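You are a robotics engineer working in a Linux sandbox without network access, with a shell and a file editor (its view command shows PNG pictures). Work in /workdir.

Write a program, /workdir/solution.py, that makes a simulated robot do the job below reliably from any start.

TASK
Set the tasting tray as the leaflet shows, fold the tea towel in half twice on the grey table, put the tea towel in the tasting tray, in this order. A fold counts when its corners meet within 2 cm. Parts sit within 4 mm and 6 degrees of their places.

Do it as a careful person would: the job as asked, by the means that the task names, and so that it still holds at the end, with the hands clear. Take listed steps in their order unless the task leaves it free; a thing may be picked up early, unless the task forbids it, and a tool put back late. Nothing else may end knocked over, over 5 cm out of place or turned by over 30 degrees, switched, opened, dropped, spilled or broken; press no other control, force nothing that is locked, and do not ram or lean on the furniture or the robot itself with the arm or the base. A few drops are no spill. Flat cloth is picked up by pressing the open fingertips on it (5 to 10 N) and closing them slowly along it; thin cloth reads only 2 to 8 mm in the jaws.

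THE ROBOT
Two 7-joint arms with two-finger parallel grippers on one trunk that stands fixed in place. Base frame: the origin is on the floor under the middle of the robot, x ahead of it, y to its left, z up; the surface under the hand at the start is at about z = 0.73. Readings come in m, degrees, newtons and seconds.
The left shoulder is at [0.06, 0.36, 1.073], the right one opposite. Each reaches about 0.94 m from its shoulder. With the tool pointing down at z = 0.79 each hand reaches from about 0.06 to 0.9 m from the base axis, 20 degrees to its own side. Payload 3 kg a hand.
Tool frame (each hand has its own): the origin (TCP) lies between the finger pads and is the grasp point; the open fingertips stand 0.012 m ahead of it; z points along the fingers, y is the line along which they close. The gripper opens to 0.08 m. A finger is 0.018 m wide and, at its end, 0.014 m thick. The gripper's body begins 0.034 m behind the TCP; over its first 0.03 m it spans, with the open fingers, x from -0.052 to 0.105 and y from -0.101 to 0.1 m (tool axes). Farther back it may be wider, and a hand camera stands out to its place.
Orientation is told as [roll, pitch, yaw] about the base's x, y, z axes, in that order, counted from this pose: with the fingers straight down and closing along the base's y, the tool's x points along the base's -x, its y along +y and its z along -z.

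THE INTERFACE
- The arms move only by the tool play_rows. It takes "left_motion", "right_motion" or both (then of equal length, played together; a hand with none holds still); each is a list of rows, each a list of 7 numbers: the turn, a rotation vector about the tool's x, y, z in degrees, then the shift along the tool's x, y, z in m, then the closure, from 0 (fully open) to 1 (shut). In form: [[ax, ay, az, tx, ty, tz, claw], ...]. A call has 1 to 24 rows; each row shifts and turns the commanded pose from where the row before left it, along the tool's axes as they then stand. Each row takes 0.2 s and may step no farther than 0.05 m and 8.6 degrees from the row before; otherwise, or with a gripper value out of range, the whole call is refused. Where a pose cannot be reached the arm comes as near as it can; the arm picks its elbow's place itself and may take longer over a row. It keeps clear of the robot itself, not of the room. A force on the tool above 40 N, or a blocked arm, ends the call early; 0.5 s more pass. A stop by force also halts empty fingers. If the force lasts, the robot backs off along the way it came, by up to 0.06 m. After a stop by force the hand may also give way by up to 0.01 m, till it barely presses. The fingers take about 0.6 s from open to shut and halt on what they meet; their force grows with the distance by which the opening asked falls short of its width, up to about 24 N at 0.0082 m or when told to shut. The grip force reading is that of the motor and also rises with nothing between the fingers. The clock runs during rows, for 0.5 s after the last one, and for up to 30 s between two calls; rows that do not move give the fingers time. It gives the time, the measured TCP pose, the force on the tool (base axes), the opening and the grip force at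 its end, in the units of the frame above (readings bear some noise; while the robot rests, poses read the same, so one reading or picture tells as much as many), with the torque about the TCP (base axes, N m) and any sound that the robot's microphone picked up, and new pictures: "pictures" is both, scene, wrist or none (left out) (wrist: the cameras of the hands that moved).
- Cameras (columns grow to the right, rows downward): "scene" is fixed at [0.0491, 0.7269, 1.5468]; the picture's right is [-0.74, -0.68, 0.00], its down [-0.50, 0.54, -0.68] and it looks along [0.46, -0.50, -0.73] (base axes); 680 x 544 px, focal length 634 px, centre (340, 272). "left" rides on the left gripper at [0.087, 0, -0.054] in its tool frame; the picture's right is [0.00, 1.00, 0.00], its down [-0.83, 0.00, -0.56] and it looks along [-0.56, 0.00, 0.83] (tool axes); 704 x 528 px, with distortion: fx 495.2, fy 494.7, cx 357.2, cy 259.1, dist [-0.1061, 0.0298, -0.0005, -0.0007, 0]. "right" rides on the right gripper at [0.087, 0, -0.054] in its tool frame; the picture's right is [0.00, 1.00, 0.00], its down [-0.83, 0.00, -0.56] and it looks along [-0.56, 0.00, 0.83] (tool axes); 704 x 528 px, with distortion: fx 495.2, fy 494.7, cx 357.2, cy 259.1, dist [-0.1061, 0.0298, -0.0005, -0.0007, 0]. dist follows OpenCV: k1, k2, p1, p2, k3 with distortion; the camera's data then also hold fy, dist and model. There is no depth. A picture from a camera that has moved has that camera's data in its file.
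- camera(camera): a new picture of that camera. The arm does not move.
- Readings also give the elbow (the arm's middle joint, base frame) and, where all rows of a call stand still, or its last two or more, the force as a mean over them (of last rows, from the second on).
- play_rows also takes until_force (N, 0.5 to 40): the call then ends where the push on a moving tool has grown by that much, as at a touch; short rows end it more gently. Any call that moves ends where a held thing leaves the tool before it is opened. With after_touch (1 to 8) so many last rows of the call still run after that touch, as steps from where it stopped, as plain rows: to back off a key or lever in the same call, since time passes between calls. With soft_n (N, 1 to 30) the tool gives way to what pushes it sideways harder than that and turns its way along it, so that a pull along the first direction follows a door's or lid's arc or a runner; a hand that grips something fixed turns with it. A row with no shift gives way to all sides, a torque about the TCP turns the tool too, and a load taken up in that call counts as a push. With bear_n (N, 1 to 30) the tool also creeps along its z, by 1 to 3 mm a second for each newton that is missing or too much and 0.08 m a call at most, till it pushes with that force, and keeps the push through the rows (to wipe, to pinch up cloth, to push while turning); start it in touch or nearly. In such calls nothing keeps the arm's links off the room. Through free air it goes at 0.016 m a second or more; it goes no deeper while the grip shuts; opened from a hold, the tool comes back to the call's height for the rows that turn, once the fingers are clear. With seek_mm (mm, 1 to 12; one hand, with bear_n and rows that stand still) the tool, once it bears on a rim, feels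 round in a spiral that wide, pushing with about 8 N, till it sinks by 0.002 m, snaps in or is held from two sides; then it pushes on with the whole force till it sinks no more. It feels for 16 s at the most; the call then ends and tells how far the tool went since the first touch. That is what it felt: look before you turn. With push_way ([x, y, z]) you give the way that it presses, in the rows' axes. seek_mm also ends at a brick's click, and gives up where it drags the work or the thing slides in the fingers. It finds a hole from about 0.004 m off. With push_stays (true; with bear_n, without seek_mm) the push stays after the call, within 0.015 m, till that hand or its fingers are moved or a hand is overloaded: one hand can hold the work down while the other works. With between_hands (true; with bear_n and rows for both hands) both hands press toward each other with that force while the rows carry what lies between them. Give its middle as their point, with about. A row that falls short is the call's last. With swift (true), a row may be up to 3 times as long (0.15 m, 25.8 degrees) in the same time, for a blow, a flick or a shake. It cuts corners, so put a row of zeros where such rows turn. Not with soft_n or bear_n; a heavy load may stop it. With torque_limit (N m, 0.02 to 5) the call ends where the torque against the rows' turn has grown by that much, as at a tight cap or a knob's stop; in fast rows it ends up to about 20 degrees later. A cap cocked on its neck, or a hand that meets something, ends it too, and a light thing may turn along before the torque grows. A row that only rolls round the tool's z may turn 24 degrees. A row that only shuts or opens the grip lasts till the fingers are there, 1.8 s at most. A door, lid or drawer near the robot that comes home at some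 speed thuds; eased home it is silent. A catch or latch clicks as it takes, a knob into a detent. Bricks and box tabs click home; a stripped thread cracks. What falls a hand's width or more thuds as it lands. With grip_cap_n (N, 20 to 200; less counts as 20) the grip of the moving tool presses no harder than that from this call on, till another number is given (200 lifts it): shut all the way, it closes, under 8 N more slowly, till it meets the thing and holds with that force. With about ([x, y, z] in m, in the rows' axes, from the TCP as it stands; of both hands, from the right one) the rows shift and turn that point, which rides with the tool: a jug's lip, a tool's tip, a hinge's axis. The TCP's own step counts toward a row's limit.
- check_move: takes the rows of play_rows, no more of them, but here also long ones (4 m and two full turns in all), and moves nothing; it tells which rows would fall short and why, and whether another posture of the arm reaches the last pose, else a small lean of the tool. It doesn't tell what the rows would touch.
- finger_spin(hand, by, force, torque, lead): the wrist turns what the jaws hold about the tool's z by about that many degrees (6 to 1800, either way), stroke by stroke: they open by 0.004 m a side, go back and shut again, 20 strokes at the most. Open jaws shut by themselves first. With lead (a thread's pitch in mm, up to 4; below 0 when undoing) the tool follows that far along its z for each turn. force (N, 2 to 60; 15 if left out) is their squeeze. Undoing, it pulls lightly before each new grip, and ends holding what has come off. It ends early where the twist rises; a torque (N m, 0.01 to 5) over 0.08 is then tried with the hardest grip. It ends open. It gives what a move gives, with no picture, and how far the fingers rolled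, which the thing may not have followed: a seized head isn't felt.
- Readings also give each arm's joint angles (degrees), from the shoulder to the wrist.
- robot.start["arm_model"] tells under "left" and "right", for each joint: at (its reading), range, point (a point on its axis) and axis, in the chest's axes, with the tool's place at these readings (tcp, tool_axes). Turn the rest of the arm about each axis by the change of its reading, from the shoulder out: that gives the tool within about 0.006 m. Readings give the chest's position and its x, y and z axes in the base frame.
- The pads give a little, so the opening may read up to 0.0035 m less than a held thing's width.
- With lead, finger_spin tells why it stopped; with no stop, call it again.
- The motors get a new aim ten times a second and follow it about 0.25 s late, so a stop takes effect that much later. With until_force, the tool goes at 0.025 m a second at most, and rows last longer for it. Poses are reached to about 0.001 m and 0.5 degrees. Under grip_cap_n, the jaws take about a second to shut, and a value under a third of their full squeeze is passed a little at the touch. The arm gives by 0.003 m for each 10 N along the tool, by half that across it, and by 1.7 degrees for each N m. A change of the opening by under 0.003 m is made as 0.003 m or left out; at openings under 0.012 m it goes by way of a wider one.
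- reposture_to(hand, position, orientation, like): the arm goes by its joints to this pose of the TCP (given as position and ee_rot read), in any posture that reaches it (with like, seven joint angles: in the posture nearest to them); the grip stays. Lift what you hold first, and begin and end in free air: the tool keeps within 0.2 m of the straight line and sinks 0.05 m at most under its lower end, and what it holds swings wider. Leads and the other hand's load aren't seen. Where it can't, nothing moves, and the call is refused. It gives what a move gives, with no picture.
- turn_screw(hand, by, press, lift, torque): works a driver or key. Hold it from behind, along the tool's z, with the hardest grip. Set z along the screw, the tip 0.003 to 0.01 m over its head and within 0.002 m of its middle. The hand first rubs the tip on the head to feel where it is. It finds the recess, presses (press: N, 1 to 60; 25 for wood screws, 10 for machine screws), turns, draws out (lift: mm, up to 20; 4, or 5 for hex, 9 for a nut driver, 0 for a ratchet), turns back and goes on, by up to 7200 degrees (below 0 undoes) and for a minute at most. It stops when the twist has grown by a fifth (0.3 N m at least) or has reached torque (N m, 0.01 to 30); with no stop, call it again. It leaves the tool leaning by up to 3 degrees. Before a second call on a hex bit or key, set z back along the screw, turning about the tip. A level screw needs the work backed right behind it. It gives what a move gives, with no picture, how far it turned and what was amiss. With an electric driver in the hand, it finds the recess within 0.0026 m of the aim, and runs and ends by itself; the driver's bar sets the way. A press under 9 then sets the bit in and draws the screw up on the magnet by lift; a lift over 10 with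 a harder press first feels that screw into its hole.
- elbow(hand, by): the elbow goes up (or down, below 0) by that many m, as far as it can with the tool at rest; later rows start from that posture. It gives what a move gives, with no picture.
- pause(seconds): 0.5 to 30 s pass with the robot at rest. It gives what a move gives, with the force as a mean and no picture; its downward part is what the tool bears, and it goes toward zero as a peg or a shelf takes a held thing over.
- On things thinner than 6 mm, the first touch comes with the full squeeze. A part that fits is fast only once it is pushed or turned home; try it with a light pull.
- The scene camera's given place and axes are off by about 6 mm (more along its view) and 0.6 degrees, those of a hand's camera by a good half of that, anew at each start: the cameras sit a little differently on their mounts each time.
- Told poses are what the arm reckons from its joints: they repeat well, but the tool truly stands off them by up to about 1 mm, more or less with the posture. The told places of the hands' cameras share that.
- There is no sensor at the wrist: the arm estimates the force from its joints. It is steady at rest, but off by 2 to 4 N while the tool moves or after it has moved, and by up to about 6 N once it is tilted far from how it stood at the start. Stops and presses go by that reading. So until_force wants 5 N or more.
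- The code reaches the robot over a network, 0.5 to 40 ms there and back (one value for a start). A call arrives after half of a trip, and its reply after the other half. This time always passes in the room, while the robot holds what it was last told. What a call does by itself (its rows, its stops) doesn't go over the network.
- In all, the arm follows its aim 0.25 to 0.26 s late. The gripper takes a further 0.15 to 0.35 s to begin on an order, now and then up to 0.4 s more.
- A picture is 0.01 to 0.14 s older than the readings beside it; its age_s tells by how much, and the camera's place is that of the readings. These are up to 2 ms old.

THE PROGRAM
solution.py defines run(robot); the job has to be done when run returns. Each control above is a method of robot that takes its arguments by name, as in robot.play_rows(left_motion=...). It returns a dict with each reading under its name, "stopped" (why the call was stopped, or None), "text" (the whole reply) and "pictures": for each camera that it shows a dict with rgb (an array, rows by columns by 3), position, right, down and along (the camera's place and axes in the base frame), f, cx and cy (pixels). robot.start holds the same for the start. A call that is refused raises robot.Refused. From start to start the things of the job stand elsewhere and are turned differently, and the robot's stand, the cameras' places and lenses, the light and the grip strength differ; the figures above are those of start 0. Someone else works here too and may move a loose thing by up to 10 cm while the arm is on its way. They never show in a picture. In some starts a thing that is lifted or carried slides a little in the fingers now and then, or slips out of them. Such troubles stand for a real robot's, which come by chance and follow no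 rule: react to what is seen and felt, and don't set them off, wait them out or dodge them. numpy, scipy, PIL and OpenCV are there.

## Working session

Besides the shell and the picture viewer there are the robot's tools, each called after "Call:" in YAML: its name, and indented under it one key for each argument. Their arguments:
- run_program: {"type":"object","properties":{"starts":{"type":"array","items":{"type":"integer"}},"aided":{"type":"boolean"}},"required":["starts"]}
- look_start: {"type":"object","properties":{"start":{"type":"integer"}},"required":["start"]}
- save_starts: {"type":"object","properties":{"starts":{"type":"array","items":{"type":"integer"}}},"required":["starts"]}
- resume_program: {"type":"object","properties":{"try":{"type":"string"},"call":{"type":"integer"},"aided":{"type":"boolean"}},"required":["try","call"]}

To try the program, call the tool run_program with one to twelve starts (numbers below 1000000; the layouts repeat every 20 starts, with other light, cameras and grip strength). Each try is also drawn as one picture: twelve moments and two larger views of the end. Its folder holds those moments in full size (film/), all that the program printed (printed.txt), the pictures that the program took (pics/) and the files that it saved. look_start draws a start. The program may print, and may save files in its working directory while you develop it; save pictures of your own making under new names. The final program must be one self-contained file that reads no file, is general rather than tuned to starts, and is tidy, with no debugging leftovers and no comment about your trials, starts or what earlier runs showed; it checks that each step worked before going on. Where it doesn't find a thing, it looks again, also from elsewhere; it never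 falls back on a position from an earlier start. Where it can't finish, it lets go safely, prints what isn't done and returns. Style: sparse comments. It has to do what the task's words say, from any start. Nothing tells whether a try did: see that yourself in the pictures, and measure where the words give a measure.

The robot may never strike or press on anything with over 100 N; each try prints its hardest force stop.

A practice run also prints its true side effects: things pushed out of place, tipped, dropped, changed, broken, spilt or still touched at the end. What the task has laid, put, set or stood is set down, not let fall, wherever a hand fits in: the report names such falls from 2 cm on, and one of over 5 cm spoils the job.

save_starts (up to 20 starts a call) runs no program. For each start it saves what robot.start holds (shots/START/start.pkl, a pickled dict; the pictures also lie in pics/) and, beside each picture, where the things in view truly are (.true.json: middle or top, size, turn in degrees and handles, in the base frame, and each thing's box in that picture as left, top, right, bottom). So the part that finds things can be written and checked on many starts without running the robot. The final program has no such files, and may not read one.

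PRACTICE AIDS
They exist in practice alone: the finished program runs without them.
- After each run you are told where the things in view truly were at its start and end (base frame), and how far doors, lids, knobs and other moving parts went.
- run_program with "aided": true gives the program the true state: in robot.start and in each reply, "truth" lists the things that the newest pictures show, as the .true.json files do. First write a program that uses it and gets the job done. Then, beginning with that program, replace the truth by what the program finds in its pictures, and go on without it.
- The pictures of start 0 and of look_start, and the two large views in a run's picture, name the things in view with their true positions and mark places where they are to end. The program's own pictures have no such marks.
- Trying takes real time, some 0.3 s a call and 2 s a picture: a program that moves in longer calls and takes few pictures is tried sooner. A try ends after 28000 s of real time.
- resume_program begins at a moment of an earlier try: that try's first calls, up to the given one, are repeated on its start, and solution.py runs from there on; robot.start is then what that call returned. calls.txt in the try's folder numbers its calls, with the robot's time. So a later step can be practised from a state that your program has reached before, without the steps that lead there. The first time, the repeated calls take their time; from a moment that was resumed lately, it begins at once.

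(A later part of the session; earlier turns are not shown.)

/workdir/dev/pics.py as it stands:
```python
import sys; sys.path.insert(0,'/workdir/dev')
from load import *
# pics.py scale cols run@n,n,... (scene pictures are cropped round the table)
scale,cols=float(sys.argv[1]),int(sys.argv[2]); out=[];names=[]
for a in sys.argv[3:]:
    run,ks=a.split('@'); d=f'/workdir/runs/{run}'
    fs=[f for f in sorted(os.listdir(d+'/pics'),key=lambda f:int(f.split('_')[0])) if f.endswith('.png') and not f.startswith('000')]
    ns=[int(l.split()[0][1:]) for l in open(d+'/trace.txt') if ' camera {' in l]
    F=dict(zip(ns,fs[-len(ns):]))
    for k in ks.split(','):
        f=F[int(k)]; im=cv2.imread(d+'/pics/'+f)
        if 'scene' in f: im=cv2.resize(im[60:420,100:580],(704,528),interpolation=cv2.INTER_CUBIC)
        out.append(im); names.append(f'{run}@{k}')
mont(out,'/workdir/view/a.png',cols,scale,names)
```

```bash
cd /workdir && sed -n 312,455p src/60_towel.py
```

```text
    def edge_grip(self, cloth, tip, along, side):
        """At this end of a long edge, which runs along from it with the towel on that side."""
        ring = cloth.outline[np.abs(np.linalg.norm(cloth.outline - tip, axis=1) - 0.058) < 0.002]
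        border = unit(ring[(ring @ side).argmax()] - tip) if len(ring) else side
        tip = tip + 0.004 * self.misses * along
        if border @ along < 0.45:
            return Grip(tip + 0.013 * along + 0.028 * side, heading(along), 0.036)
        return Grip(tip + 0.025 * unit(along + border), heading(along), 0.045)

    def tauten(self, longest, force=6):
        """Draw the hands apart until the towel between them is straight; returns their gap."""
        arms = self.arms
        line = arms.point("left") - arms.point("right")
        arms.shift(["left"], unit(line) * (longest - np.linalg.norm(line)), 0.005, until_force=force)
        note("  span", round(np.linalg.norm(line), 3), round(dist(*map(arms.point, HANDS)), 3), [arms.width(h) for h in HANDS])
        return dist(*map(arms.point, HANDS))

    def hang_out(self, side, end, height):
        """Lift the held long edge towards that side, let the towel hang and draw it onto the table; returns (y, gap)."""
        arms = self.arms
        gap, y = dist(*map(arms.point, HANDS)), self.flat_place[1]
        self.pulls, self.place = 0, self.flat_place
        self.lead({hand: [arms.point(hand) + np.r_[0.05 * side, 0.12]] for hand in HANDS}, {hand: self.yaw(hand) for hand in HANDS})
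        self.lead(abreast(y, gap, [(self.lane, 0.34)]), FACING)
        gap = self.tauten(LONG - 0.02) - 0.008
        rec(self, "hung")
        self.over_edge(y, gap, SHORT, FACING, end, height)
        return y, gap

    def spread(self, cloth, ends, side):
        """Hang the towel from its far long edge and lay it flat, the same face up."""
        right, left = sorted(ends, key=lambda p: p[1])
        along = unit(left - right)
        grips = {"left": self.edge_grip(cloth, left, -along, side), "right": self.edge_grip(cloth, right, along, side)}
        self.pinch(grips)
        self.spreads, self.turned = self.spreads + 1, False
        rec(self, "edge", grips={h: [g.xy, g.yaw, g.opening] for h, g in grips.items()})
        end = self.flat_place[0] - self.near + 0.105
        y, gap = self.hang_out(side, end, 0.045)
        # A step back on the way down turns the pinched border outward; opening under pressure then undoes the pinch.
        self.lead(abreast(y, gap, [(self.near + end - x, z) for x, z in ((0, 0.034), (0.008, 0.019), (0, 0.019))]), FACING, 0.008, LEVEL)
        rec(self, "laid")
        self.press(HANDS, 0.002)
        self.work_fingers(dict.fromkeys(HANDS, 0.036), dict.fromkeys(HANDS, (-1.0, 0.0)))
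        self.lift_off(HANDS)

    def turn_over(self, corners):
        """Hang the towel from its near corners, so that the far side falls open, and lay it flat, the other face up."""
        arms, grips = self.arms, {}
        for hand, k, other in (("left", 0, 3), ("right", 3, 0)):
            along = unit(corners[other] - corners[k])
            inward = normal(along) * np.sign(normal(along)[0])
            inside = max(0.015, self.near + 0.015 - corners[k][0]) + 0.003 * self.misses
            grips[hand] = Grip(corners[k] + (0.013 + 0.004 * self.misses) * along + inside * inward, heading(along))
        self.pinch(grips)
        self.turns, self.all_turns, self.turned = self.turns + 1, self.all_turns + 1, True
        y, gap = self.hang_out(inward, 0.265, 0.035)
        self.lead(abreast(y, gap, [(self.near + 0.275, 0.022)]), FACING, 0.008, LEVEL)
        # The nearer finger sweeps the held border outward.
        arms.grip_each(dict.fromkeys(HANDS, 0.025), 4, dict.fromkeys(HANDS, (1.0, 0.0)))
        arms.follow({h: [(arms.point(h) + [x, 0, -0.005], arms.axes(h)) for x in (0, 0.06)] for h in HANDS}, 0.008)
        self.lift_off(HANDS)

    def draw_apart(self, corners, moves):
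        """Press on two corners and move each by so much; that takes out pleats, waves and shear."""
        arms = self.arms
        self.pulls += 1
        ends = dict(zip(HANDS, sorted(moves, key=(1, 0, 3, 2).index)))
        spots = {hand: corners[k] + 0.036 * bisector(corners, k) for hand, k in ends.items()}
        grips = {hand: Grip(spots[hand], FACING[hand], 0.01) for hand in sorted(HANDS, key=lambda h: spots[h][0])}
        if dist(*spots.values()) < SHORT:
            nearer = next(iter(grips))
            grips[nearer] = Grip(spots[nearer], FACING[nearer] / 2, 0.01, pitch=-15)
        self.hover(grips)
        self.press(HANDS, 0.003)
        arms.follow({h: [(arms.point(h) + np.r_[moves[k], 0], arms.axes(h))] for h, k in ends.items()}, 0.0025, bear_n=12)
        rec(self, "pulled", moves=list(moves.values()))
        note("  pulled", {k: (m * 1e3).round() for k, m in moves.items()}, [arms.force(h) for h in HANDS])
        self.lift_off(HANDS)
        self.bench.step_aside("right")

    def stretch(self, corners, k):
        """Draw the side that follows this corner to its full length."""
        start, end, beyond, before = np.roll(corners, -k, 0)
        along, pull = unit(beyond - before), (SHORT, LONG)[k % 2] - dist(start, end) + 0.01
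        back = np.clip((pull + (start + end - before - beyond) @ along) / 2, 0, pull)
        self.draw_apart(corners, {k: -back * along, (k + 1) % 4: (pull - back) * along})

    def square_up(self, corners):
        """Draw out the shorter diagonal, and bring the towel to its place with it."""
        lengths, middle = diagonals(corners), corners.mean(0)
        k = lengths.argmin()
        pull = unit(corners[k] - middle) * (np.ptp(lengths) / 4 + 0.004)
        shift = np.clip(self.flat_place - middle, -0.03, 0.03)
        self.draw_apart(corners, {k: shift + pull, k + 2: shift - pull})

    def slide(self, hand, xy, yaw, goals, depth=0.0018):
        """Press the open fingers on the cloth and slide it through these (xy, yaw)."""
        arms = self.arms
        arms.opening[hand] = 0.08
        self.bench.travel(hand, at(xy, 0.07), tool(yaw), step=0.048)
        arms.move(hand, at(xy, 0.035), tool(yaw), 0.02)
        self.press([hand], depth)
        height = arms.point(hand)[2] - TABLE
        arms.follow({hand: [(at(p, height), tool(turned)) for p, turned in goals]}, 0.012)
        note("   slid", arms.force(hand))
        arms.shift([hand], 0.07 * UP, 0.02)

    @staticmethod
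    def leaning(points, yaws, wish):
        """Axes for each hand at its point, all leaning forward alike, as nearly by this much as the arms allow."""
        def cost(lean):
            return abs(lean - wish) / 100 + 20 * ramp(max(strain(h, p, leant(lean, yaws[h])) for h, p in points.items()), 0.7, 3)

        lean = min(range(-20, 60), key=cost)
        return {hand: leant(lean, yaws[hand]) for hand in points}

    def draw(self, y, gap, places, step=0.02):
        """Carry the fold through each (x from the table's edge, height, lean)."""
        poses = {hand: [] for hand in HANDS}
        for x, height, lean in places:
            points = {hand: path[0] for hand, path in abreast(y, gap, [(self.near + x, height)]).items()}
            for hand, axes in self.leaning(points, FACING, lean).items():
                poses[hand].append((points[hand], axes))
        self.carry(poses, step)

    def fold_lengthwise(self, corners):
        """Pinch a ridge between the near and the far half, let both hang, and lay them down one on the other."""
        arms, half, lean = self.arms, SHORT / 2, 55
        middle, turn, length = crease(corners)
        self.pinch({hand: Grip(middle - (length / 2 - 0.007) * way(yaw), yaw, 0.045)
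                    for hand, yaw in (("left", turn - 180), ("right", turn))}, 0.02, 0.004)
        rec(self, "held")
        self.folds, self.length = 1, LONG
        gap, y = dist(*map(arms.point, HANDS)) + 0.001, self.centre_line(0.42)
        self.draw(middle[1], gap, [(middle[0] - self.near, half + 0.045, 0)])
        rec(self, "hung")
        self.draw(y, gap, [(-0.04, half + 0.045, 0), (-0.04, half - 0.035, lean)], 0.03)
        self.draw(y, gap, [(0.03, half * 0.58, lean), (half * 0.62, 0.08, lean), (half - 0.015, 0.08, lean)])
        self.draw(y, gap, [(half + 0.025, 0.06, 0.8 * lean), (half + 0.045, 0.04, 0.58 * lean)], 0.01)
        rec(self, "laid")
        self.place = np.array([self.near + 0.045 + half / 2, y])
        arms.grip(HANDS, 0.03)
```

```bash
cd /workdir && cat src/40_tray.py
```

```text
# ---------------------------------------------------------------- setting the tray

SURVEY = ((0.12, 0.27), (0.08, 0.33), (0.14, 0.05), (0.1, 0.48), (0.0, 0.2), (0.22, 0.25), (0.1, -0.15))
SEARCH = [np.zeros(2)] + [r * way(a) for r, first in ((0.0016, 0), (0.003, 30)) for a in range(first, 360, 60)]


def part_points(part):
    return outline([(h, part.radius) for h in (0, part.height / 2, part.height)], count=12)[0]


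def grasp_pose(part, foot, yaw, lean):
    """The tool's pose with its pads on the upper end of the part."""
    axes = tool(yaw, lean)
    height = part.tips + 0.012 * np.cos(np.radians(lean)) + 0.008 * abs(np.sin(np.radians(lean)))
    middle = min(height - 0.003, (part.tips + part.height) / 2)
    return foot + UP * middle + axes[:, 2] * (height - middle) / axes[2, 2], axes


def slant_grasp(part, foot, yaw, lean):
    """The same for any lean, where nothing round the part limits how low the fingers reach."""
    axes = tool(yaw, lean)
    return foot + UP * (part.tips + part.height) / 2 - 0.005 * axes[:, 2], axes


class Hold:
    """Where a part sits in the fingers. Its edges, as seen right after gripping, tell if it slides or swings."""

    def __init__(self, part, hand, view, stand):
        self.part, self.hand = part, hand
        self.points, self.tangents = outline(part.face + part.sides, heading(carried(np.linalg.inv(stand), view.place)), 55, 60)
        self.seat = np.linalg.inv(view.hand) @ stand
        self.down = -self.seat[:3, 2]
        self.seat[1, 3] = 0
        nudges = [frame([x, y, 0], np.eye(3)) @ self.seat for x, y in block((-0.003, 0.003), (-0.003, 0.003), (0, 0), 0.0004)[:, :2]]
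        sharpness = self.profiles(view, nudges)[..., 4:9].max(-1).mean(-1)
        self.seat[1, 3] = nudges[sharpness.argmax()][1, 3]
        self.first, self.slide = self.seat, 0.0
        self.edges = self.profiles(view, [self.seat])[0]
        self.edges -= self.edges.mean(-1, keepdims=True)

    def profiles(self, view, seats):
        """For each seat and each circle of the part, the mean edge strength across it."""
        poses = view.hand @ np.array(seats)
        uv, ahead = (view.project(p @ poses[:, :3, :3].transpose(0, 2, 1) + poses[:, None, :3, 3])
                     for p in (self.points, self.points + 0.0005 * self.tangents))
        normal = (ahead - uv)[..., ::-1] * [1, -1] / (np.linalg.norm(ahead - uv, axis=-1, keepdims=True) + 1e-9)
        across = sample(view.log, uv[:, :, None] + normal[:, :, None] * np.linspace(-8.5, 8.5, 14)[:, None])
        slope = np.linalg.norm(np.diff(across, axis=2), axis=-1)
        return (slope / (slope + 0.06)).reshape(len(seats), len(self.part.face + self.part.sides), -1, 13).mean(2)

    def moved(self, slide, swing):
        return frame(slide * self.down, Rotation.from_euler("y", swing, degrees=True).as_matrix()) @ self.first

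    def best(self, view, slides, swings, circles):
        trials = [(slide, swing) for slide in slides for swing in swings]
        now, then = self.profiles(view, [self.moved(*t) for t in trials])[:, :circles], self.edges[:circles]
        now -= now.mean(-1, keepdims=True)
        power = (then ** 2).sum()
        match = (now * then).sum((1, 2)) / np.sqrt(power * np.maximum((now ** 2).sum((1, 2)), 0.5 * power))
        return float(match.max()), trials[match.argmax()]

    def update(self, view):
        """Follow a slide by the upper circles, as the foot may be hidden; returns whether the part hangs straight."""
        upper = sum(height > 0.005 for height, _ in self.part.face + self.part.sides)
        still = self.best(view, self.slide + np.array([-0.0003, 0, 0.0003]), [0], upper)[0]
        slid, (slide, _) = self.best(view, np.arange(-0.01, 0.02, 0.0003), [0], upper)
        note("   hold", round(still, 2), round(slid, 2), round(slide * 1e3, 1))
        if max(still, slid) < 0.6:
            swung, motion = self.best(view, np.arange(-0.003, 0.012, 0.0006), np.arange(-30, 30.1, 1.2), None)
            note("   swung", round(swung, 2), round(motion[0] * 1e3, 1), round(motion[1], 1))
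            if swung > 0.8:
                self.seat = self.moved(*motion)
                return abs(motion[1]) < 3
        if slid > still + 0.15:
            self.slide = slide
        self.seat = self.moved(self.slide, 0)
        return max(still, slid) > 0.4

    def load(self, slack=0.0):
        points = carried(self.seat, part_points(self.part))
        return np.r_[points, points + slack * self.down]

    def pose_for(self, foot, yaw):
        """The tool's pose that stands the part upright on this point."""
        upright = self.seat[:3, :3].T
        axes = spin(yaw - heading(upright[:, 1]) + 90) @ upright
        return foot - axes @ self.seat[:3, 3], axes

    def mask(self, view):
        corners = view.project(carried(view.hand, self.load() * 1.05), True)
        cv2.fillConvexPoly(view.free, cv2.convexHull(corners.astype(np.int32)), 0)


class TraySetter:
    def __init__(self, bench):
        self.bench, self.arms = bench, bench.arms
        self.hold = None

    def goal(self, part):
        return at(self.bench.tray.pocket(part.pocket), part.seat)

    def overlook(self, k):
        return self.bench.look_at("right", at(self.bench.tray.spot(*SURVEY[k])), 0.5, 12 * (k % 2), 30 - 18 * (k % 2))

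    def survey(self, wanted):
        """Look over the table until the wanted part is found."""
        bench = self.bench
        views = []
        bench.loose.pop(wanted, None)
        for k in range(len(SURVEY)):
            views.append(self.overlook(k))
            bench.note_borders(views[-1])
            self.note_parts(views)
            missing = [p for p in LEAFLET_ORDER if bench.foot_of(p) is None]
            if bench.leaflet and wanted not in missing and (not missing or k >= 3):
                return
        if wanted not in bench.loose:
            raise Trouble(f"the {wanted.name} was not found")

    def note_parts(self, views):
        bench = self.bench
        grid = Grid(bench.tray.row - [0.2, 0.3], bench.tray.row + [0.42, 0.7], 0.001)
        taken = [bench.foot_of(p) for p in bench.seated]
        towel, found = Cloth(views[-1], grid, bench.tray, 0.03), {}
        for part in LEAFLET_ORDER:
            if part in bench.seated:
                continue
            for score, xy in spot_part(views[-1], part, grid, count=6 if part is CADDY else 4):
                if part is CADDY and towel.area > 0.008 and towel.covers(xy):
                    score -= 0.2
                if score > (0.55 if part.colour in (is_grey, is_green) else 0.3) and all(dist(xy, t) > 0.028 for t in taken):
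                    if part.colour is is_grey and CUP not in bench.seated:
                        score = self.agreement(views, part, xy)
                    found[part] = max(found.get(part, (0.35, None)), (score, xy), key=lambda f: f[0])
        bench.loose.update({part: at(xy) for part, (_, xy) in found.items() if xy is not None})
        note("  parts", {p.name: (round(s, 2), None if xy is None else xy.round(3).tolist()) for p, (s, xy) in found.items()})

    @staticmethod
    def agreement(views, part, xy):
        """Cup and basket have the same rim. It coincides between views only at its true height, and the cup's is white."""
        feet = [(view, fit_part(view, part, at(xy))) for view in views if view.sees(at(xy, part.height))]
        feet = [(view, foot) for view, foot in feet if foot is not None and dist(foot, xy) < 0.02]
        if len(feet) < 2 or (min(whiteness(view, part, foot) for view, foot in feet) > 0.27) != (part is CUP):
            return 0.0
        return float(ramp(np.median([dist(foot, xy) for _, foot in feet[:-1]]), 0.006, 0.001))

    def inspect(self, part, foot):
        """Where the part stands near this place, seen aslant and from above, and whether it stands level."""
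        views = [self.bench.look_at("right", foot + UP * part.height, 0.19, 0, pitch) for pitch in (0, 34)]
        foot = locate(views, part, foot)
        note("  inspect", part.name, None if foot is None else (((foot - self.goal(part)) * 1e3).round(1), [round(fit_level(v, part.face, foot)[1], 2) for v in views]), self.arms.robot.truth.get(TRUE[part.name], {}).get("tilt"))
        return foot, foot is not None and fit_level(views[0], part.face, foot, give=0.003)[1] > 0.72

    def awkwardness(self, hand, point, axes, width, without):
        points = hand_points(width) @ axes.T + point
        gap = min(self.bench.room(points, without), points[:, 2].min() - TABLE + 0.002)
        effort = max(strain(hand, point, axes), strain(hand, point + 0.07 * UP, axes))
        return ramp(gap, 0.016, 0.004) + 10 * ramp(gap, 0.004, -0.02) + effort ** 2 + 10 * ramp(effort, 0.85, 1.2)

    def stance(self, hand, part, foot, lean, width, without, grasp=grasp_pose):
        """The best turn of the hand at this place: (cost, yaw)."""
        return min((self.awkwardness(hand, *grasp(part, foot, yaw, lean), width, without) + abs(yaw) / 300, yaw)
                   for yaw in range(-100, 101, 10))

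    def plan(self, hand, part, goal):
        """(cost, lean, yaw to take it, yaw to put it down); the lean stays, so the part stays upright."""
        foot, options = self.bench.loose[part], []
        stack = [part, part.under, part.under and part.under.under]
        for lean in (0, 10, -10, 18, -18, 26):
            take = self.stance(hand, part, foot, lean, min(part.grip + 0.022, 0.08), stack if foot[2] > TABLE + 0.02 else [part])
            put = self.stance(hand, part, goal, lean, part.grip + 0.012, stack)
            options.append((take[0] + put[0] + abs(lean) / 40, lean, take[1], put[1]))
        return min(options)

    def take(self, hand, part, lean, yaw):
        bench, arms = self.bench, self.arms
        arms.opening[hand] = min(part.grip + 0.022, 0.08)
        place = bench.loose[part]
        point, axes = grasp_pose(part, place, yaw, lean)
        bench.travel(hand, point + 0.075 * UP, axes, margin=0.02)
        view = arms.look(hand)
        foot = fit_part(view, part, place)
        if foot is None or dist(foot, place) > 0.012:
            raise Trouble(f"the {part.name} is not where it was")
        if part is CUP and whiteness(view, part, foot) < 0.2:
            raise Trouble("this is not the cup")
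        point = grasp_pose(part, foot, yaw, lean)[0]
        stopped = arms.move(hand, np.r_[point[:2], foot[2] + part.height + 0.022], axes, 0.025)
        score, xy = spot_part(arms.look(hand), part, Grid.around(foot, 0.04, 0.0007), foot[2] - TABLE, 1)[0]
        if stopped or score < 0.15 or dist(xy, foot) > 0.005:
            raise Trouble(f"the {part.name} has moved")
        self.grasp(hand, part, frame(foot, np.eye(3)), point, axes)

    def grasp(self, hand, part, stand, point, axes):
        """Go in to this pose and grip the part; stand is the frame at its foot."""
        arms = self.arms
        if arms.move(hand, point, axes, 0.005, until_force=12) or arms.settle(hand, point, axes):
            raise Trouble(f"the fingers met something at the {part.name}")
        arms.grip([hand], 0.0)
        hold = Hold(part, hand, arms.look(hand), stand)
        note("  grip", arms.width(hand), (hold.seat[:3, 3] * 1e3).round(1))
        if abs(arms.width(hand) - part.grip) > 0.004:
            raise Trouble(f"the {part.name} is not well in the fingers")
        self.bench.loose.pop(part, None)
        self.hold = hold

    def holding(self):
        return self.hold and abs(self.arms.width(self.hold.hand) - self.hold.part.grip) < 0.005

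    def check(self, straight=True):
        if not self.holding():
            raise Trouble(f"the {self.hold.part.name} slipped out")
        view = self.arms.look(self.hold.hand)
        if not self.hold.update(view) and straight:
            raise Trouble(f"the {self.hold.part.name} has turned in the fingers")
        self.hold.mask(view)
        return view

    def carry(self, foot, yaw):
        hold = self.hold
        self.bench.travel(hold.hand, *hold.pose_for(foot, yaw), hold.load(0.008), margin=0.006, step=0.03)

    def sight(self, view, part):
        """The middle of the opening that the part goes into."""
        tray = self.bench.tray
        if part.under:
            foot = fit_part(view, part.under, self.goal(part.under))
        else:
            radius = POCKETS[part.pocket][1]
            grid = Grid.around(tray.pocket(part.pocket), radius + 0.016, 0.0007)
            rgb, valid = view.chart(grid, DECK)
            (score, index), = peaks(ring_score(edge_field(np.log(rgb + 8), valid, 0.8), [radius], grid.cell), 1, 1)
            foot, share = fit_level(view, [(DECK, radius)], at(grid.xy(index)))
            foot = foot if score > 0.25 and share > 0.5 else None
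        if foot is None:
            raise Trouble(f"the place for the {part.name} was not seen")
        note("  sight", ((foot[:2] - tray.pocket(part.pocket)) * 1e3).round(1))
        tray.row = tray.row + foot[:2] - tray.pocket(part.pocket)
        return foot[:2]

    def insert(self, xy, yaw):
        """Try the aim, then a ring round it, until the part sinks in."""
        arms, hold = self.arms, self.hold
        part, hand = hold.part, hold.hand
        self.bench.travel(hand, *hold.pose_for(at(xy, part.entry + 0.014), yaw), hold.load(), margin=0.002, step=0.025)
        for offset in SEARCH:
            self.check()
            above, axes = hold.pose_for(at(xy + offset, part.entry + 0.003), yaw)
            if arms.settle(hand, above, axes, 0.01):
                break
            free = arms.force(hand)[2]
            arms.move(hand, above - 0.007 * UP, axes, 0.0025)
            note("  probe", (offset * 1e3).round(1), round((above[2] - arms.point(hand)[2] - 0.003) * 1e3, 1), arms.force(hand))
            if above[2] - arms.point(hand)[2] > 0.0053 and arms.force(hand)[2] - free < 7:
                home = np.r_[arms.point(hand)[:2], above[2] - 0.003 - part.entry + part.seat]
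                if arms.point(hand)[2] > home[2] + 0.008:
                    arms.move(hand, home + 0.004 * UP, axes, 0.005, until_force=12)
                arms.move(hand, home, axes, 0.002, until_force=9)
                note("  home", round((arms.point(hand)[2] - home[2]) * 1e3, 1), arms.force(hand))
                slide = hold.slide
                self.check(straight=False)
                if arms.point(hand)[2] - (hold.slide - slide) < home[2] + min(0.009, part.entry - part.seat - 0.002):
                    return
            arms.move(hand, np.r_[arms.point(hand)[:2], above[2] + 0.002], axes, 0.008)
        raise Trouble(f"the {part.name} does not go in")

    def release(self):
        hand, self.hold = self.hold.hand, None
        self.arms.grip([hand], min(self.arms.width(hand) + 0.012, 0.08))
        self.arms.shift([hand], 0.05 * UP, 0.02)

    def free_spot(self, hand):
        """Bare table beside the tray, in easy reach."""
        bench = self.bench
        spots = [at(bench.tray.spot(ahead, left)) for ahead in np.arange(0, 0.25, 0.03) for left in np.arange(0.17, 0.34, 0.03)]
        return max(spots, key=lambda p: min(bench.room(p[None]), 0.07)
                   - 0.05 * max(strain(h, p + 0.06 * UP, tool()) for h in {hand, "right"}))

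    def put_down(self, spot, yaw):
        hold = self.hold
        self.arms.shift([hold.hand], 0.015 * UP, 0.015)
        self.carry(spot + 0.016 * UP, yaw)
        self.check(straight=False)
        self.arms.move(hold.hand, *hold.pose_for(spot + 0.006 * UP, yaw), step=0.003, until_force=9)
        self.arms.move(hold.hand, *hold.pose_for(spot - 0.002 * UP, yaw), step=0.003, until_force=9)
        self.bench.loose[hold.part] = spot
        self.release()

    def set_part(self, part):
        bench = self.bench
        cost, lean, take_yaw, put_yaw = self.plan("right", part, self.goal(part))
        note(" plan", part.name, round(cost, 2), lean, take_yaw, put_yaw)
        if cost > 3:
            spot = self.free_spot("left")
            other = self.plan("left", part, spot)
            if other[0] < cost - 1:
                bench.park("right")
                self.take("left", part, *other[1:3])
                self.put_down(spot, other[3])
                bench.park("left")
                return
        self.take("right", part, lean, take_yaw)
        aside = way(put_yaw) * (2 * part.radius - 0.005)
        self.arms.shift(["right"], 0.016 * UP, 0.008)
        self.carry(at(self.goal(part)[:2] + aside, max(part.entry + 0.018, WALL + 0.016)), put_yaw)
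        self.insert(self.sight(self.check(), part), put_yaw)
        self.release()
        bench.loose[part] = self.goal(part)

    def find_tipped(self, part):
        """The frame at the part's foot if it lies or leans somewhere, else None."""
        bench = self.bench

        def clear(xy, share):
            return bench.room(at(xy, 0.015)[None], [part, "tray"]) > share * part.radius

        views = [self.overlook(k) for k in range(len(SURVEY))]
        grid = Grid(bench.tray.row - [0.12, 0.25], bench.tray.row + [0.36, 0.6], 0.002)
        towel = Cloth(views[1], Grid(bench.tray.row - [0.12, 0.25], bench.tray.row + [0.4, 0.8], 0.001), bench.tray, 0.02)
        spots = [xy for xy in stray_spots(views, part, grid, 24)
                 if clear(xy, 0.3) and not (part is CADDY and towel.area > 0.008 and towel.covers(xy))]
        guesses = sorted((search_pose(views, part, xy, 0.018) for xy in spots[:6]), key=lambda guess: -guess[0])
        note("  guesses", [(round(s, 2), (m * 1e3).round(), round(tilt(a))) for s, m, a in guesses])
        found = []
        for score, middle, _ in guesses:
            settled = len(found) > 1 or any(f[0] > score + 0.1 or dist(f[1], middle) < 0.02 for f in found)
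            if score > 0.33 and clear(middle, 0.6) and not settled:
                views = [bench.look_at("right", middle, 0.23, *turn) for turn in ((-80, 0), (0, 0), (0, 50), (80, 0))]
                score, middle, axis = search_pose(views, part, middle, 0.008)
                found.append((score, middle, sand_down(views, middle, axis) if part is TIMER else axis))
                note("  tipped", round(score, 2), (middle * 1e3).round(), round(tilt(found[-1][2])), round(heading(found[-1][2])), self.arms.robot.truth.get(TRUE[part.name]))
        score, middle, axis = max(found, key=lambda f: f[0], default=(0.0, None, UP))
        if score < (0.5 if part is CADDY else 0.38) or not 15 < tilt(axis) < 135:
            return None
        return frame(middle - axis * part.height / 2, Rotation.from_euler("yz", [tilt(axis), heading(axis)], degrees=True).as_matrix())

    def ways_to_stand(self, hand, part, stand, opening):
        """Each as (cost, hand, the tool's frame to take it, where and with what yaw to put it down)."""
        spot = self.free_spot(hand)
        for lean in range(-70, 71, 7):
            cost, put_yaw = self.stance(hand, part, spot, lean, opening, [], slant_grasp)
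            for side, roll in product((0, 180), range(-30, 31, 6)):
                pose = stand @ frame(*slant_grasp(part, np.zeros(3), side + roll, lean))
                extra = self.awkwardness(hand, pose[:3, 3], pose[:3, :3], opening, []) + (hand == "left")
                yield cost + extra + (abs(lean) + abs(roll) + tilt(-pose[:3, 2])) / 200, hand, pose, spot, put_yaw

    def lay_clear(self, part, stand, opening):
        """Take a tipped part from above and lay it where the hand has room to stand it up."""
        bench, arms = self.bench, self.arms
        middle, along = carried(stand, UP * part.height / 2), heading(stand[:3, 2])
        spot = self.free_spot("right") + UP * (middle[2] - TABLE)
        options = []
        for turn in range(-135, 181, 45):
            motion = frame(spot, spin(turn)) @ frame(-middle, np.eye(3))
            later = min(option[0] for option in self.ways_to_stand("right", part, motion @ stand, opening))
            for yaw, shift, roll in product((along, along + 180), (-0.3, 0, 0.3), (-20, 0, 20)):
                take = frame(middle + shift * (part.height - 0.01) * stand[:3, 2] + 0.004 * UP, tool(yaw, 0, roll))
                cost = sum(self.awkwardness("right", p[:3, 3], p[:3, :3], part.grip + 0.008, []) for p in (take, motion @ take))
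                options.append((cost + later + abs(shift) + abs(roll) / 60 + abs(turn) / 400, take, motion))
        cost, take, motion = min(options, key=lambda option: option[0])
        note("  lay clear", round(cost, 2), take[:3, 3], tilt(-take[:3, 2]), heading(motion[:3, 0]), spot)
        point, axes, put = take[:3, 3], take[:3, :3], motion @ take
        bench.park("left")
        arms.opening["right"] = part.grip + 0.008
        bench.travel("right", point - 0.06 * axes[:, 2], axes, margin=0.02)
        arms.move("right", point, axes, 0.005, until_force=12)
        arms.grip(["right"], 0.0)
        if arms.width("right") < 0.6 * part.grip:
            raise Trouble(f"the {part.name} is not in the fingers")
        arms.shift(["right"], 0.035 * UP, 0.01)
        load = carried(np.linalg.inv(take) @ stand, part_points(part))
        bench.travel("right", put[:3, 3] + 0.02 * UP, put[:3, :3], load, margin=0.006, step=0.03)
        arms.move("right", put[:3, 3] - 0.002 * UP, put[:3, :3], 0.003, until_force=9)
        arms.grip(["right"], part.grip + 0.008)
        arms.shift(["right"], -0.06 * put[:3, 2], 0.015)

    def stand_up(self, part, stand, tried):
        """Take a tipped part across its upper end, turn it upright and set it on the table; returns whether it stands."""
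        bench, arms = self.bench, self.arms
        bench.loose.pop(part, None)
        opening = part.grip + 0.014
        ways = [option for hand in HANDS for option in self.ways_to_stand(hand, part, stand, opening)]
        cost, hand, pose, spot, put_yaw = min(ways, key=lambda option: option[0])
        point, axes = pose[:3, 3], pose[:3, :3]
        note("  stand up", round(cost, 2), hand, round(tilt(-axes[:, 2])), round(axes[2, 0], 2), round(heading(axes[:, 1]) - 90), put_yaw, spot)
        if (tried % 2 if cost > 3 else tried % 3 == 0):
            self.lay_clear(part, stand, opening)
            return False
        if cost > 6:
            raise Trouble(f"the {part.name} lies out of reach")
        bench.park(other_hand(hand))
        arms.opening[hand] = opening
        bench.travel(hand, point - 0.05 * axes[:, 2] + 0.05 * UP, axes, margin=0.02)
        arms.move(hand, point - 0.045 * axes[:, 2], axes, 0.02)
        self.grasp(hand, part, stand, point, axes)
        arms.shift([hand], 0.025 * UP, 0.008)
        self.put_down(spot, put_yaw)
        bench.park("left")
        return True

    def recover(self):
        """Set down what is held, get the hands clear and find the tray again."""
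        bench, arms = self.bench, self.arms
        if self.holding():
            hand = self.hold.hand
            try:
                self.put_down(self.free_spot(hand), heading(arms.axes(hand)[:, 1]) - 90)
            except Trouble:
                if self.holding():
                    raise
        if self.hold:
            point, goal = arms.point(self.hold.hand), self.goal(self.hold.part)
            bench.loose[self.hold.part], self.hold = goal if dist(point, goal) < 0.03 else at(point), None
        for hand in HANDS:
            if arms.point(hand)[2] < TABLE + 0.16:
                arms.grip([hand], min(arms.width(hand) + 0.012, 0.08))
                arms.shift([hand], 0.08 * UP, 0.02)
        bench.park("left")
        bench.find_tray()

    def find(self, part):
        """Bring the part's place up to date; returns whether it sits where it belongs."""
        bench = self.bench
        for surveyed in (False, True):
            if part in bench.loose and bench.tray.gap(bench.loose[part]) < 0:
                foot, level = self.inspect(part, bench.loose[part])
                if foot is not None:
                    bench.loose[part] = foot
                    return level and dist(foot, self.goal(part)) < 0.006 and abs(foot[2] - self.goal(part)[2]) < 0.004
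            if not surveyed:
                self.survey(part)
        return False

    def recheck(self):
        """Whatever no longer shows in its place counts as loose again."""
        bench = self.bench
        view = bench.find_tray()
        for part in (CUP_LID, TIMER, CADDY_LID):
            foot = fit_part(view, part, self.goal(part))
            if foot is None or dist(foot, self.goal(part)) > 0.005:
                bench.seated.remove(part)
                bench.loose[part] = self.goal(part)

    def seat(self, part):
        bench, upset, tried = self.bench, False, 0
        for _ in range(12):
            try:
                if upset and part in PROFILES and (stand := self.find_tipped(part)) is not None:
                    tried += 1
                    if not self.stand_up(part, stand, tried):
                        continue
                upset = False
                if self.find(part):
                    del bench.loose[part]
                    bench.seated.append(part)
                    return
                self.set_part(part)
            except Trouble as trouble:
                note("TROUBLE", trouble, self.arms.robot.truth.get(TRUE[part.name]))
                upset = True
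                self.recover()
        raise Trouble(f"the {part.name} could not be set")

    def run(self):
        bench = self.bench
        for rechecks in range(3):
            for part in LEAFLET_ORDER:
                if part not in bench.seated:
                    self.seat(part)
            if rechecks < 2:
                self.recheck()
            if not bench.loose:
                return
```

```bash
cd /workdir && cat src/25_fallen.py src/70_main.py; python3 dev/pics.py .6 4 170_start108@177,179,181,183,203,251,253; grep -n "" runs/170_start108/log.txt | sed -n 1,60p | cut -c1-200
```

```text
# ---------------------------------------------------------------- parts that have tipped over

# (height, radius) from the foot up.
PROFILES = {CUP: ((0, 0.0258), (0.066, 0.0296)),
            BASKET: ((0, 0.0208), (0.0405, 0.0235), (0.0405, 0.0296), (0.055, 0.0296)),
            TIMER: ((0, 0.0157), (0.012, 0.0157), (0.072, 0.0157), (0.084, 0.0157)),
            CADDY: ((0, 0.0193), (0.046, 0.0195))}


def units(vectors):
    return vectors / (np.linalg.norm(vectors, axis=-1, keepdims=True) + 1e-9)


def contour(part, middles, axes, eye):
    """For each pose, the points and steps of the part's outline; a step is nil where the eye cannot see it."""
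    profile = np.array(PROFILES[part]) - [part.height / 2, 0]
    sight = units(eye - middles)
    side = units(np.cross(axes, sight))
    basis = np.stack([np.cross(side, axes), side, axes], 1)
    facing = (axes * sight).sum(1)[:, None]
    angle = np.radians(np.arange(15, 360, 30))
    radial, around = (np.c_[np.cos(angle + turn), np.sin(angle + turn), 0 * angle] for turn in (0, np.pi / 2))
    near = radial[:, 0] > 0
    circles = [(*circle, near | (end * facing > 0.1)) for circle, end in zip(profile, [-1, *[0] * (len(profile) - 2), 1])]
    circles += [(profile[-1, 0], radius, (facing > 0.2) | (near < 0)) for _, radius in part.face[1:]]
    pieces = [(radial * radius + UP * height, around * radius * np.pi / 6, shown) for height, radius, shown in circles]
    for low, high in zip(profile, profile[1:]):
        count = int(np.ceil((high[0] - low[0]) / 0.012))
        for k, sign in np.ndindex(count, 2):
            point, step = (np.array([[0, (-1) ** sign * r, h]]) for h, r in (low + (high - low) * (k + 0.5) / count, (high - low) / count))
            pieces.append((point, step, np.abs(facing) < 0.95))
    points, steps, shown = (np.concatenate(some, axis) for some, axis in zip(zip(*pieces), (0, 0, 1)))
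    return middles[:, None] + points @ basis, steps @ basis * shown[..., None]


def edge_planes(view, blurring):
    """Twelve pictures, one above the other, of the edges that run at 0, 15, 30 ... degrees."""
    a, b = edge_field(view.log, view.free > 0, 0.6)
    planes = [np.maximum(a * np.cos(turn) - b * np.sin(turn), 0) ** 2 for turn in np.radians(np.arange(0, 360, 30))]
    return np.vstack([blur(cv2.dilate(plane, disc(round(blurring))), 0.3 + blurring / 2) for plane in np.float32(planes)])


def pose_scores(part, views, planes, middles, axes):
    """How well each pose's outline runs along edges, over the views that show it."""
    total, length = 0.0, 0.0
    for view, edges in zip(views, planes):
        points, steps = contour(part, middles, axes, view.place)
        uv = view.project(points)
        u, v = np.moveaxis(view.project(points + 0.1 * steps) - uv, -1, 0)
        weight = np.hypot(u, v) * sample(view.free, uv) * np.linalg.norm(view.place - middles, axis=1)[:, None] / view.focal[0]
        uv[..., 1] += np.round(np.degrees(np.arctan2(v, u)) / 15) % 12 * len(view.free)
        total, length = total + (sample(edges, uv) * weight).sum(1), length + weight.sum(1)
    return total / (length + 0.015)


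def lowest(part, axes):
    """How far the part reaches below its middle."""
    rise = axes[..., 2]
    return np.max([r * np.sqrt(np.maximum(1 - rise ** 2, 0)) - (h - part.height / 2) * rise for h, r in PROFILES[part]], axis=0)


def search_pose(views, part, xy, reach):
    """(score, middle, axis) of the part near this place: random poses, of which the best are varied ever more finely."""
    views = [view for view in views if view.sees(at(xy, 0.025))][:4]
    if len(views) < 2:
        return 0.0, at(xy), UP
    random = np.random.default_rng(0)
    axes = units(random.normal(size=(12000, 3)))
    middles = np.c_[xy[:2] + random.uniform(-reach, reach, (len(axes), 2)),
                    TABLE + lowest(part, axes) + random.exponential(0.004, len(axes))]
    for spread, keep in ((0.003, 300), (0.002, 100), (0.0012, 40), (0.0007, 20), (0.0004, 10), (0.0004, 1)):
        planes = [edge_planes(view, 0.8 * spread * view.focal[0] / np.linalg.norm(view.place - at(xy))) for view in views]
        scores = pose_scores(part, views, planes, middles, axes)
        best = np.argsort(-scores)[:keep]
        picks = np.resize(best, 6 * keep + 500)
        noise = random.normal(size=(2, len(picks), 3)) * spread
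        noise[:, :keep] = 0
        axes, middles = units(axes[picks] + 2 * noise[0] / part.height), middles[picks] + noise[1]
        axes, middles = np.r_[axes, -axes], np.r_[middles, middles]
        middles[:, 2] = np.maximum(middles[:, 2], TABLE + lowest(part, axes) - 0.002)
    return float(scores.max()), middles[0], axes[0]


def sand_down(views, middle, axis):
    """The timer's ends are alike, but the sand lies in the lower bulb."""
    ends = middle + np.outer([-0.019, 0.019], axis)
    lower, upper = np.median([sample(blur(view.rgb, 3), view.project(ends)) @ [1, 0, -1] for view in views], axis=0)
    return axis if lower > upper else -axis


def stray_spots(views, part, grid, count):
    """Small patches in the part's colour that are rich in edges in all views, best first."""
    marks = []
    for view in views:
        rgb, valid = view.chart(grid, 0.025)
        busy = np.hypot(*edge_field(np.log(blur(rgb, 0.8) + 8), valid, 0.8)) ** 2 * part.colour(*hues(blur(rgb, 1)))
        mark = ring_mean(busy, 0, 0.035, grid.cell) - ring_mean(busy, 0.05, 0.07, grid.cell)
        marks.append(np.ma.array(mark, mask=ring_mean(valid, 0, 0.03, grid.cell) < 0.9))
    marks = np.ma.array(marks)
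    score = np.ma.median(marks, 0).filled(0) * (marks.count(0) > 1)
    return [grid.xy(index) for value, index in peaks(score, 0.03 / grid.cell, count) if value > 0]




# ---------------------------------------------------------------- the job

def persist(step, recover, tries=3):
    for _ in range(tries - 1):
        try:
            return step()
        except Trouble as trouble:
            note("TROUBLE", trouble)
            recover()
    return step()


def get_bearings(bench, setter):
    bench.park("left")
    bench.calibrate_right()
    setter.survey(CUP)
    bench.calibrate_left()


def withdraw(bench, worker):
    """Set down what is held and get both hands clear."""
    for step in (worker.recover, lambda: bench.park("left"), lambda: bench.park("right")):
        with suppress(Trouble):
            step()


def run(robot):
    bench = Bench(robot)
    worker = setter = TraySetter(bench)
    undone = ["the tray is not set", "the towel is not folded and in the tray"]
    try:
        persist(lambda: get_bearings(bench, setter), setter.recover)
        persist(setter.run, setter.recover)
        undone.pop(0)
        note("TRAYDONE")
        worker = TowelFolder(bench)
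        persist(worker.run, worker.recover, 2)
        worker, undone = setter, ["the tray is no longer set"]
        bench.park("left")
        persist(setter.run, setter.recover)
        bench.park("right")
    except Exception as trouble:
        note("GAVE UP", repr(trouble))
        withdraw(bench, worker)
        print(f"Not done: {'; '.join(undone)} ({trouble}).")
1:   3    3 #3 tray 0.94 Tray(row=array([ 0.45957595, -0.31499749]), yaw=0.5)
2:  15   13 #9 mount right [-1.1 -1.7 -8.4 -5.7  2.8 -0.2] 0.24 [3, 3, 3, 3] {0.0: 8, -0.005: 12}
3:  20   13 #9 mount right [-1.1 -1.7 -8.4 -5.7  2.7 -0.1] 0.2 [3, 3, 3, 3] {0.0: 8, -0.005: 12}
4:  29   19 #11   parts {'cup': (0.35, None), 'basket': (0.35, None), 'cup lid': (0.87, [0.644, -0.124]), 'sand timer': (0.92, [0.584, 0.018]), 'caddy': (0.93, [0.577, -0.04]), 'caddy lid': (0.95, [0.
5:  45   23 #13   parts {'cup': (0.88, [0.478, -0.011]), 'basket': (0.35, None), 'cup lid': (0.91, [0.644, -0.124]), 'sand timer': (0.85, [0.584, 0.018]), 'caddy': (0.82, [0.578, -0.039]), 'caddy lid'
6:  61   28 #15   parts {'cup': (0.82, [0.476, -0.013]), 'basket': (0.57, [0.382, -0.1]), 'cup lid': (0.91, [0.642, -0.125]), 'sand timer': (0.91, [0.583, 0.018]), 'caddy': (0.86, [0.576, -0.042]), 'c
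7:  73   41 #22 mount left [-3.2 -0.8  1.4  7.4  1.4 -3.5] 1.4 [6, 6, 5] {0.0: 17}
8:  75   41 #22 mount left [-3.3 -2.   2.   4.9  2.1 -5.3] 1.17 [6, 6, 4] {0.0: 17}
9:  90   49 #25   parts {'cup': (0.35, None), 'basket': (0.35, None), 'cup lid': (0.89, [0.644, -0.122]), 'sand timer': (0.9, [0.584, 0.019]), 'caddy': (0.93, [0.578, -0.039]), 'caddy lid': (0.95, [0.
10: 107   53 #27   parts {'cup': (0.9, [0.478, -0.011]), 'basket': (0.66, [0.381, -0.096]), 'cup lid': (0.9, [0.643, -0.124]), 'sand timer': (0.86, [0.584, 0.019]), 'caddy': (0.85, [0.578, -0.039]), '
11: 109   53 #27  plan cup 0.0 0 0 0
12: 116   64 #36   grip 0.058 [-0.4  0.2 52.7]
13: 120   68 #39    hold 0.99 0.94 -0.1
14: 120   68 #39   sight [ 0.6 -0.3]
15: 122   69 #41    hold 0.99 0.93 -0.1
16: 124   71 #43   probe [0. 0.] 3.6 [-1.  -0.5 -0.2]
17: 125   72 #44   home 0.0 [-1.1 -0.8  0.6]
18: 126   72 #45    hold 1.0 0.94 -0.1
19: 130   78 #51   inspect cup (array([-0.8, -0.1,  0.9]), [0.99, 1.0]) None
20: 136   80 #53   parts {'basket': (0.89, [0.384, -0.098]), 'cup lid': (0.88, [0.644, -0.124]), 'sand timer': (0.91, [0.584, 0.017]), 'caddy': (0.93, [0.578, -0.04]), 'caddy lid': (0.95, [0.667, 0.02
21: 137   80 #53  plan basket 0.0 0 0 0
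22: 143   90 #61   grip 0.058 [-0.4  0.2 53.6]
23: 148   94 #64    hold 0.99 0.97 -0.1
24: 148   94 #64   sight [-0.3 -0.3]
25: 150   95 #66    hold 0.99 0.97 -0.1
26: 152   98 #70   probe [0. 0.] 3.9 [-2.6  1.4  0.9]
27: 154  101 #72   home 1.1 [-0.6 -1.2  2.8]
28: 155  101 #73    hold 0.92 0.89 -0.1
29: 160  106 #79   inspect basket (array([-0.7, -0.1,  1.4]), [0.98, 1.0]) None
30: 165  109 #81   parts {'cup lid': (0.89, [0.644, -0.124]), 'sand timer': (0.9, [0.584, 0.018]), 'caddy': (0.94, [0.577, -0.04]), 'caddy lid': (0.95, [0.667, 0.024])}
31: 166  109 #81  plan cup lid 0.17 0 0 0
32: 173  118 #90   grip 0.0151 [-0.2  0.6 23.9]
33: 177  123 #93    hold 0.97 0.94 -0.1
34: 177  123 #93   sight [-0.5  0.3]
35: 179  124 #95    hold 0.99 0.95 -0.1
36: 181  126 #97   probe [0. 0.] 4.6 [-1.2 -0.5  0.4]
37: 181  127 #98   home 0.6 [-0.9  0.7  1. ]
38: 182  127 #99    hold 0.98 0.94 -0.1
39: 187  132 #105   inspect cup lid (array([-0.9,  0.7,  1. ]), [0.98, 0.92]) None
40: 190  134 #107   parts {'sand timer': (0.92, [0.584, 0.018]), 'caddy': (0.94, [0.577, -0.04]), 'caddy lid': (0.95, [0.666, 0.025])}
41: 190  134 #107  plan sand timer 0.27 0 0 80
42: 196  143 #115   grip 0.031 [ 0.1  0.6 75.7]
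43: 201  149 #118    hold 0.98 0.98 -0.1
44: 201  149 #118   sight [ 0.9 -0.2]
45: 205  150 #120    hold 0.99 0.97 -0.1
46: 207  152 #122   probe [0. 0.] 1.7 [-5.   1.5 10.5]
47: 208  153 #124    hold 0.98 0.95 -0.1
48: 211  155 #127   probe [1.6 0. ] 0.2 [-3.3 -1.1 10.2]
49: 212  156 #129    hold 0.98 0.96 -0.1
50: 214  159 #132   probe [0.8 1.4] 0.2 [-4.  -0.6 13.2]
51: 216  160 #134    hold 0.99 0.96 -0.1
52: 218  162 #136   probe [-0.8  1.4] 3.8 [-2.9 -1.6 -0.3]
53: 219  164 #137   home 0.9 [-1.8 -0.5  0.6]
54: 220  164 #138    hold 0.98 0.95 -0.1
55: 225  171 #144   inspect sand timer (array([0.8, 0.3, 0.8]), [1.0, 1.0]) None
56: 229  173 #146   parts {'caddy': (0.95, [0.577, -0.04]), 'caddy lid': (0.95, [0.666, 0.024])}
57: 229  173 #146  plan caddy 0.64 18 0 -50
58: 237  182 #154   grip 0.0384 [-11.1   0.6  38.3]
59: 239  186 #156 TROUBLE the right hand did not arrive (stopped in row 9 (right hand): the held thing left the tool; the commanded pose is now the measured one) None
60: 244  191 #161 tray 0.9 Tray(row=array([ 0.46023439, -0.31270538]), yaw=0.5)
```

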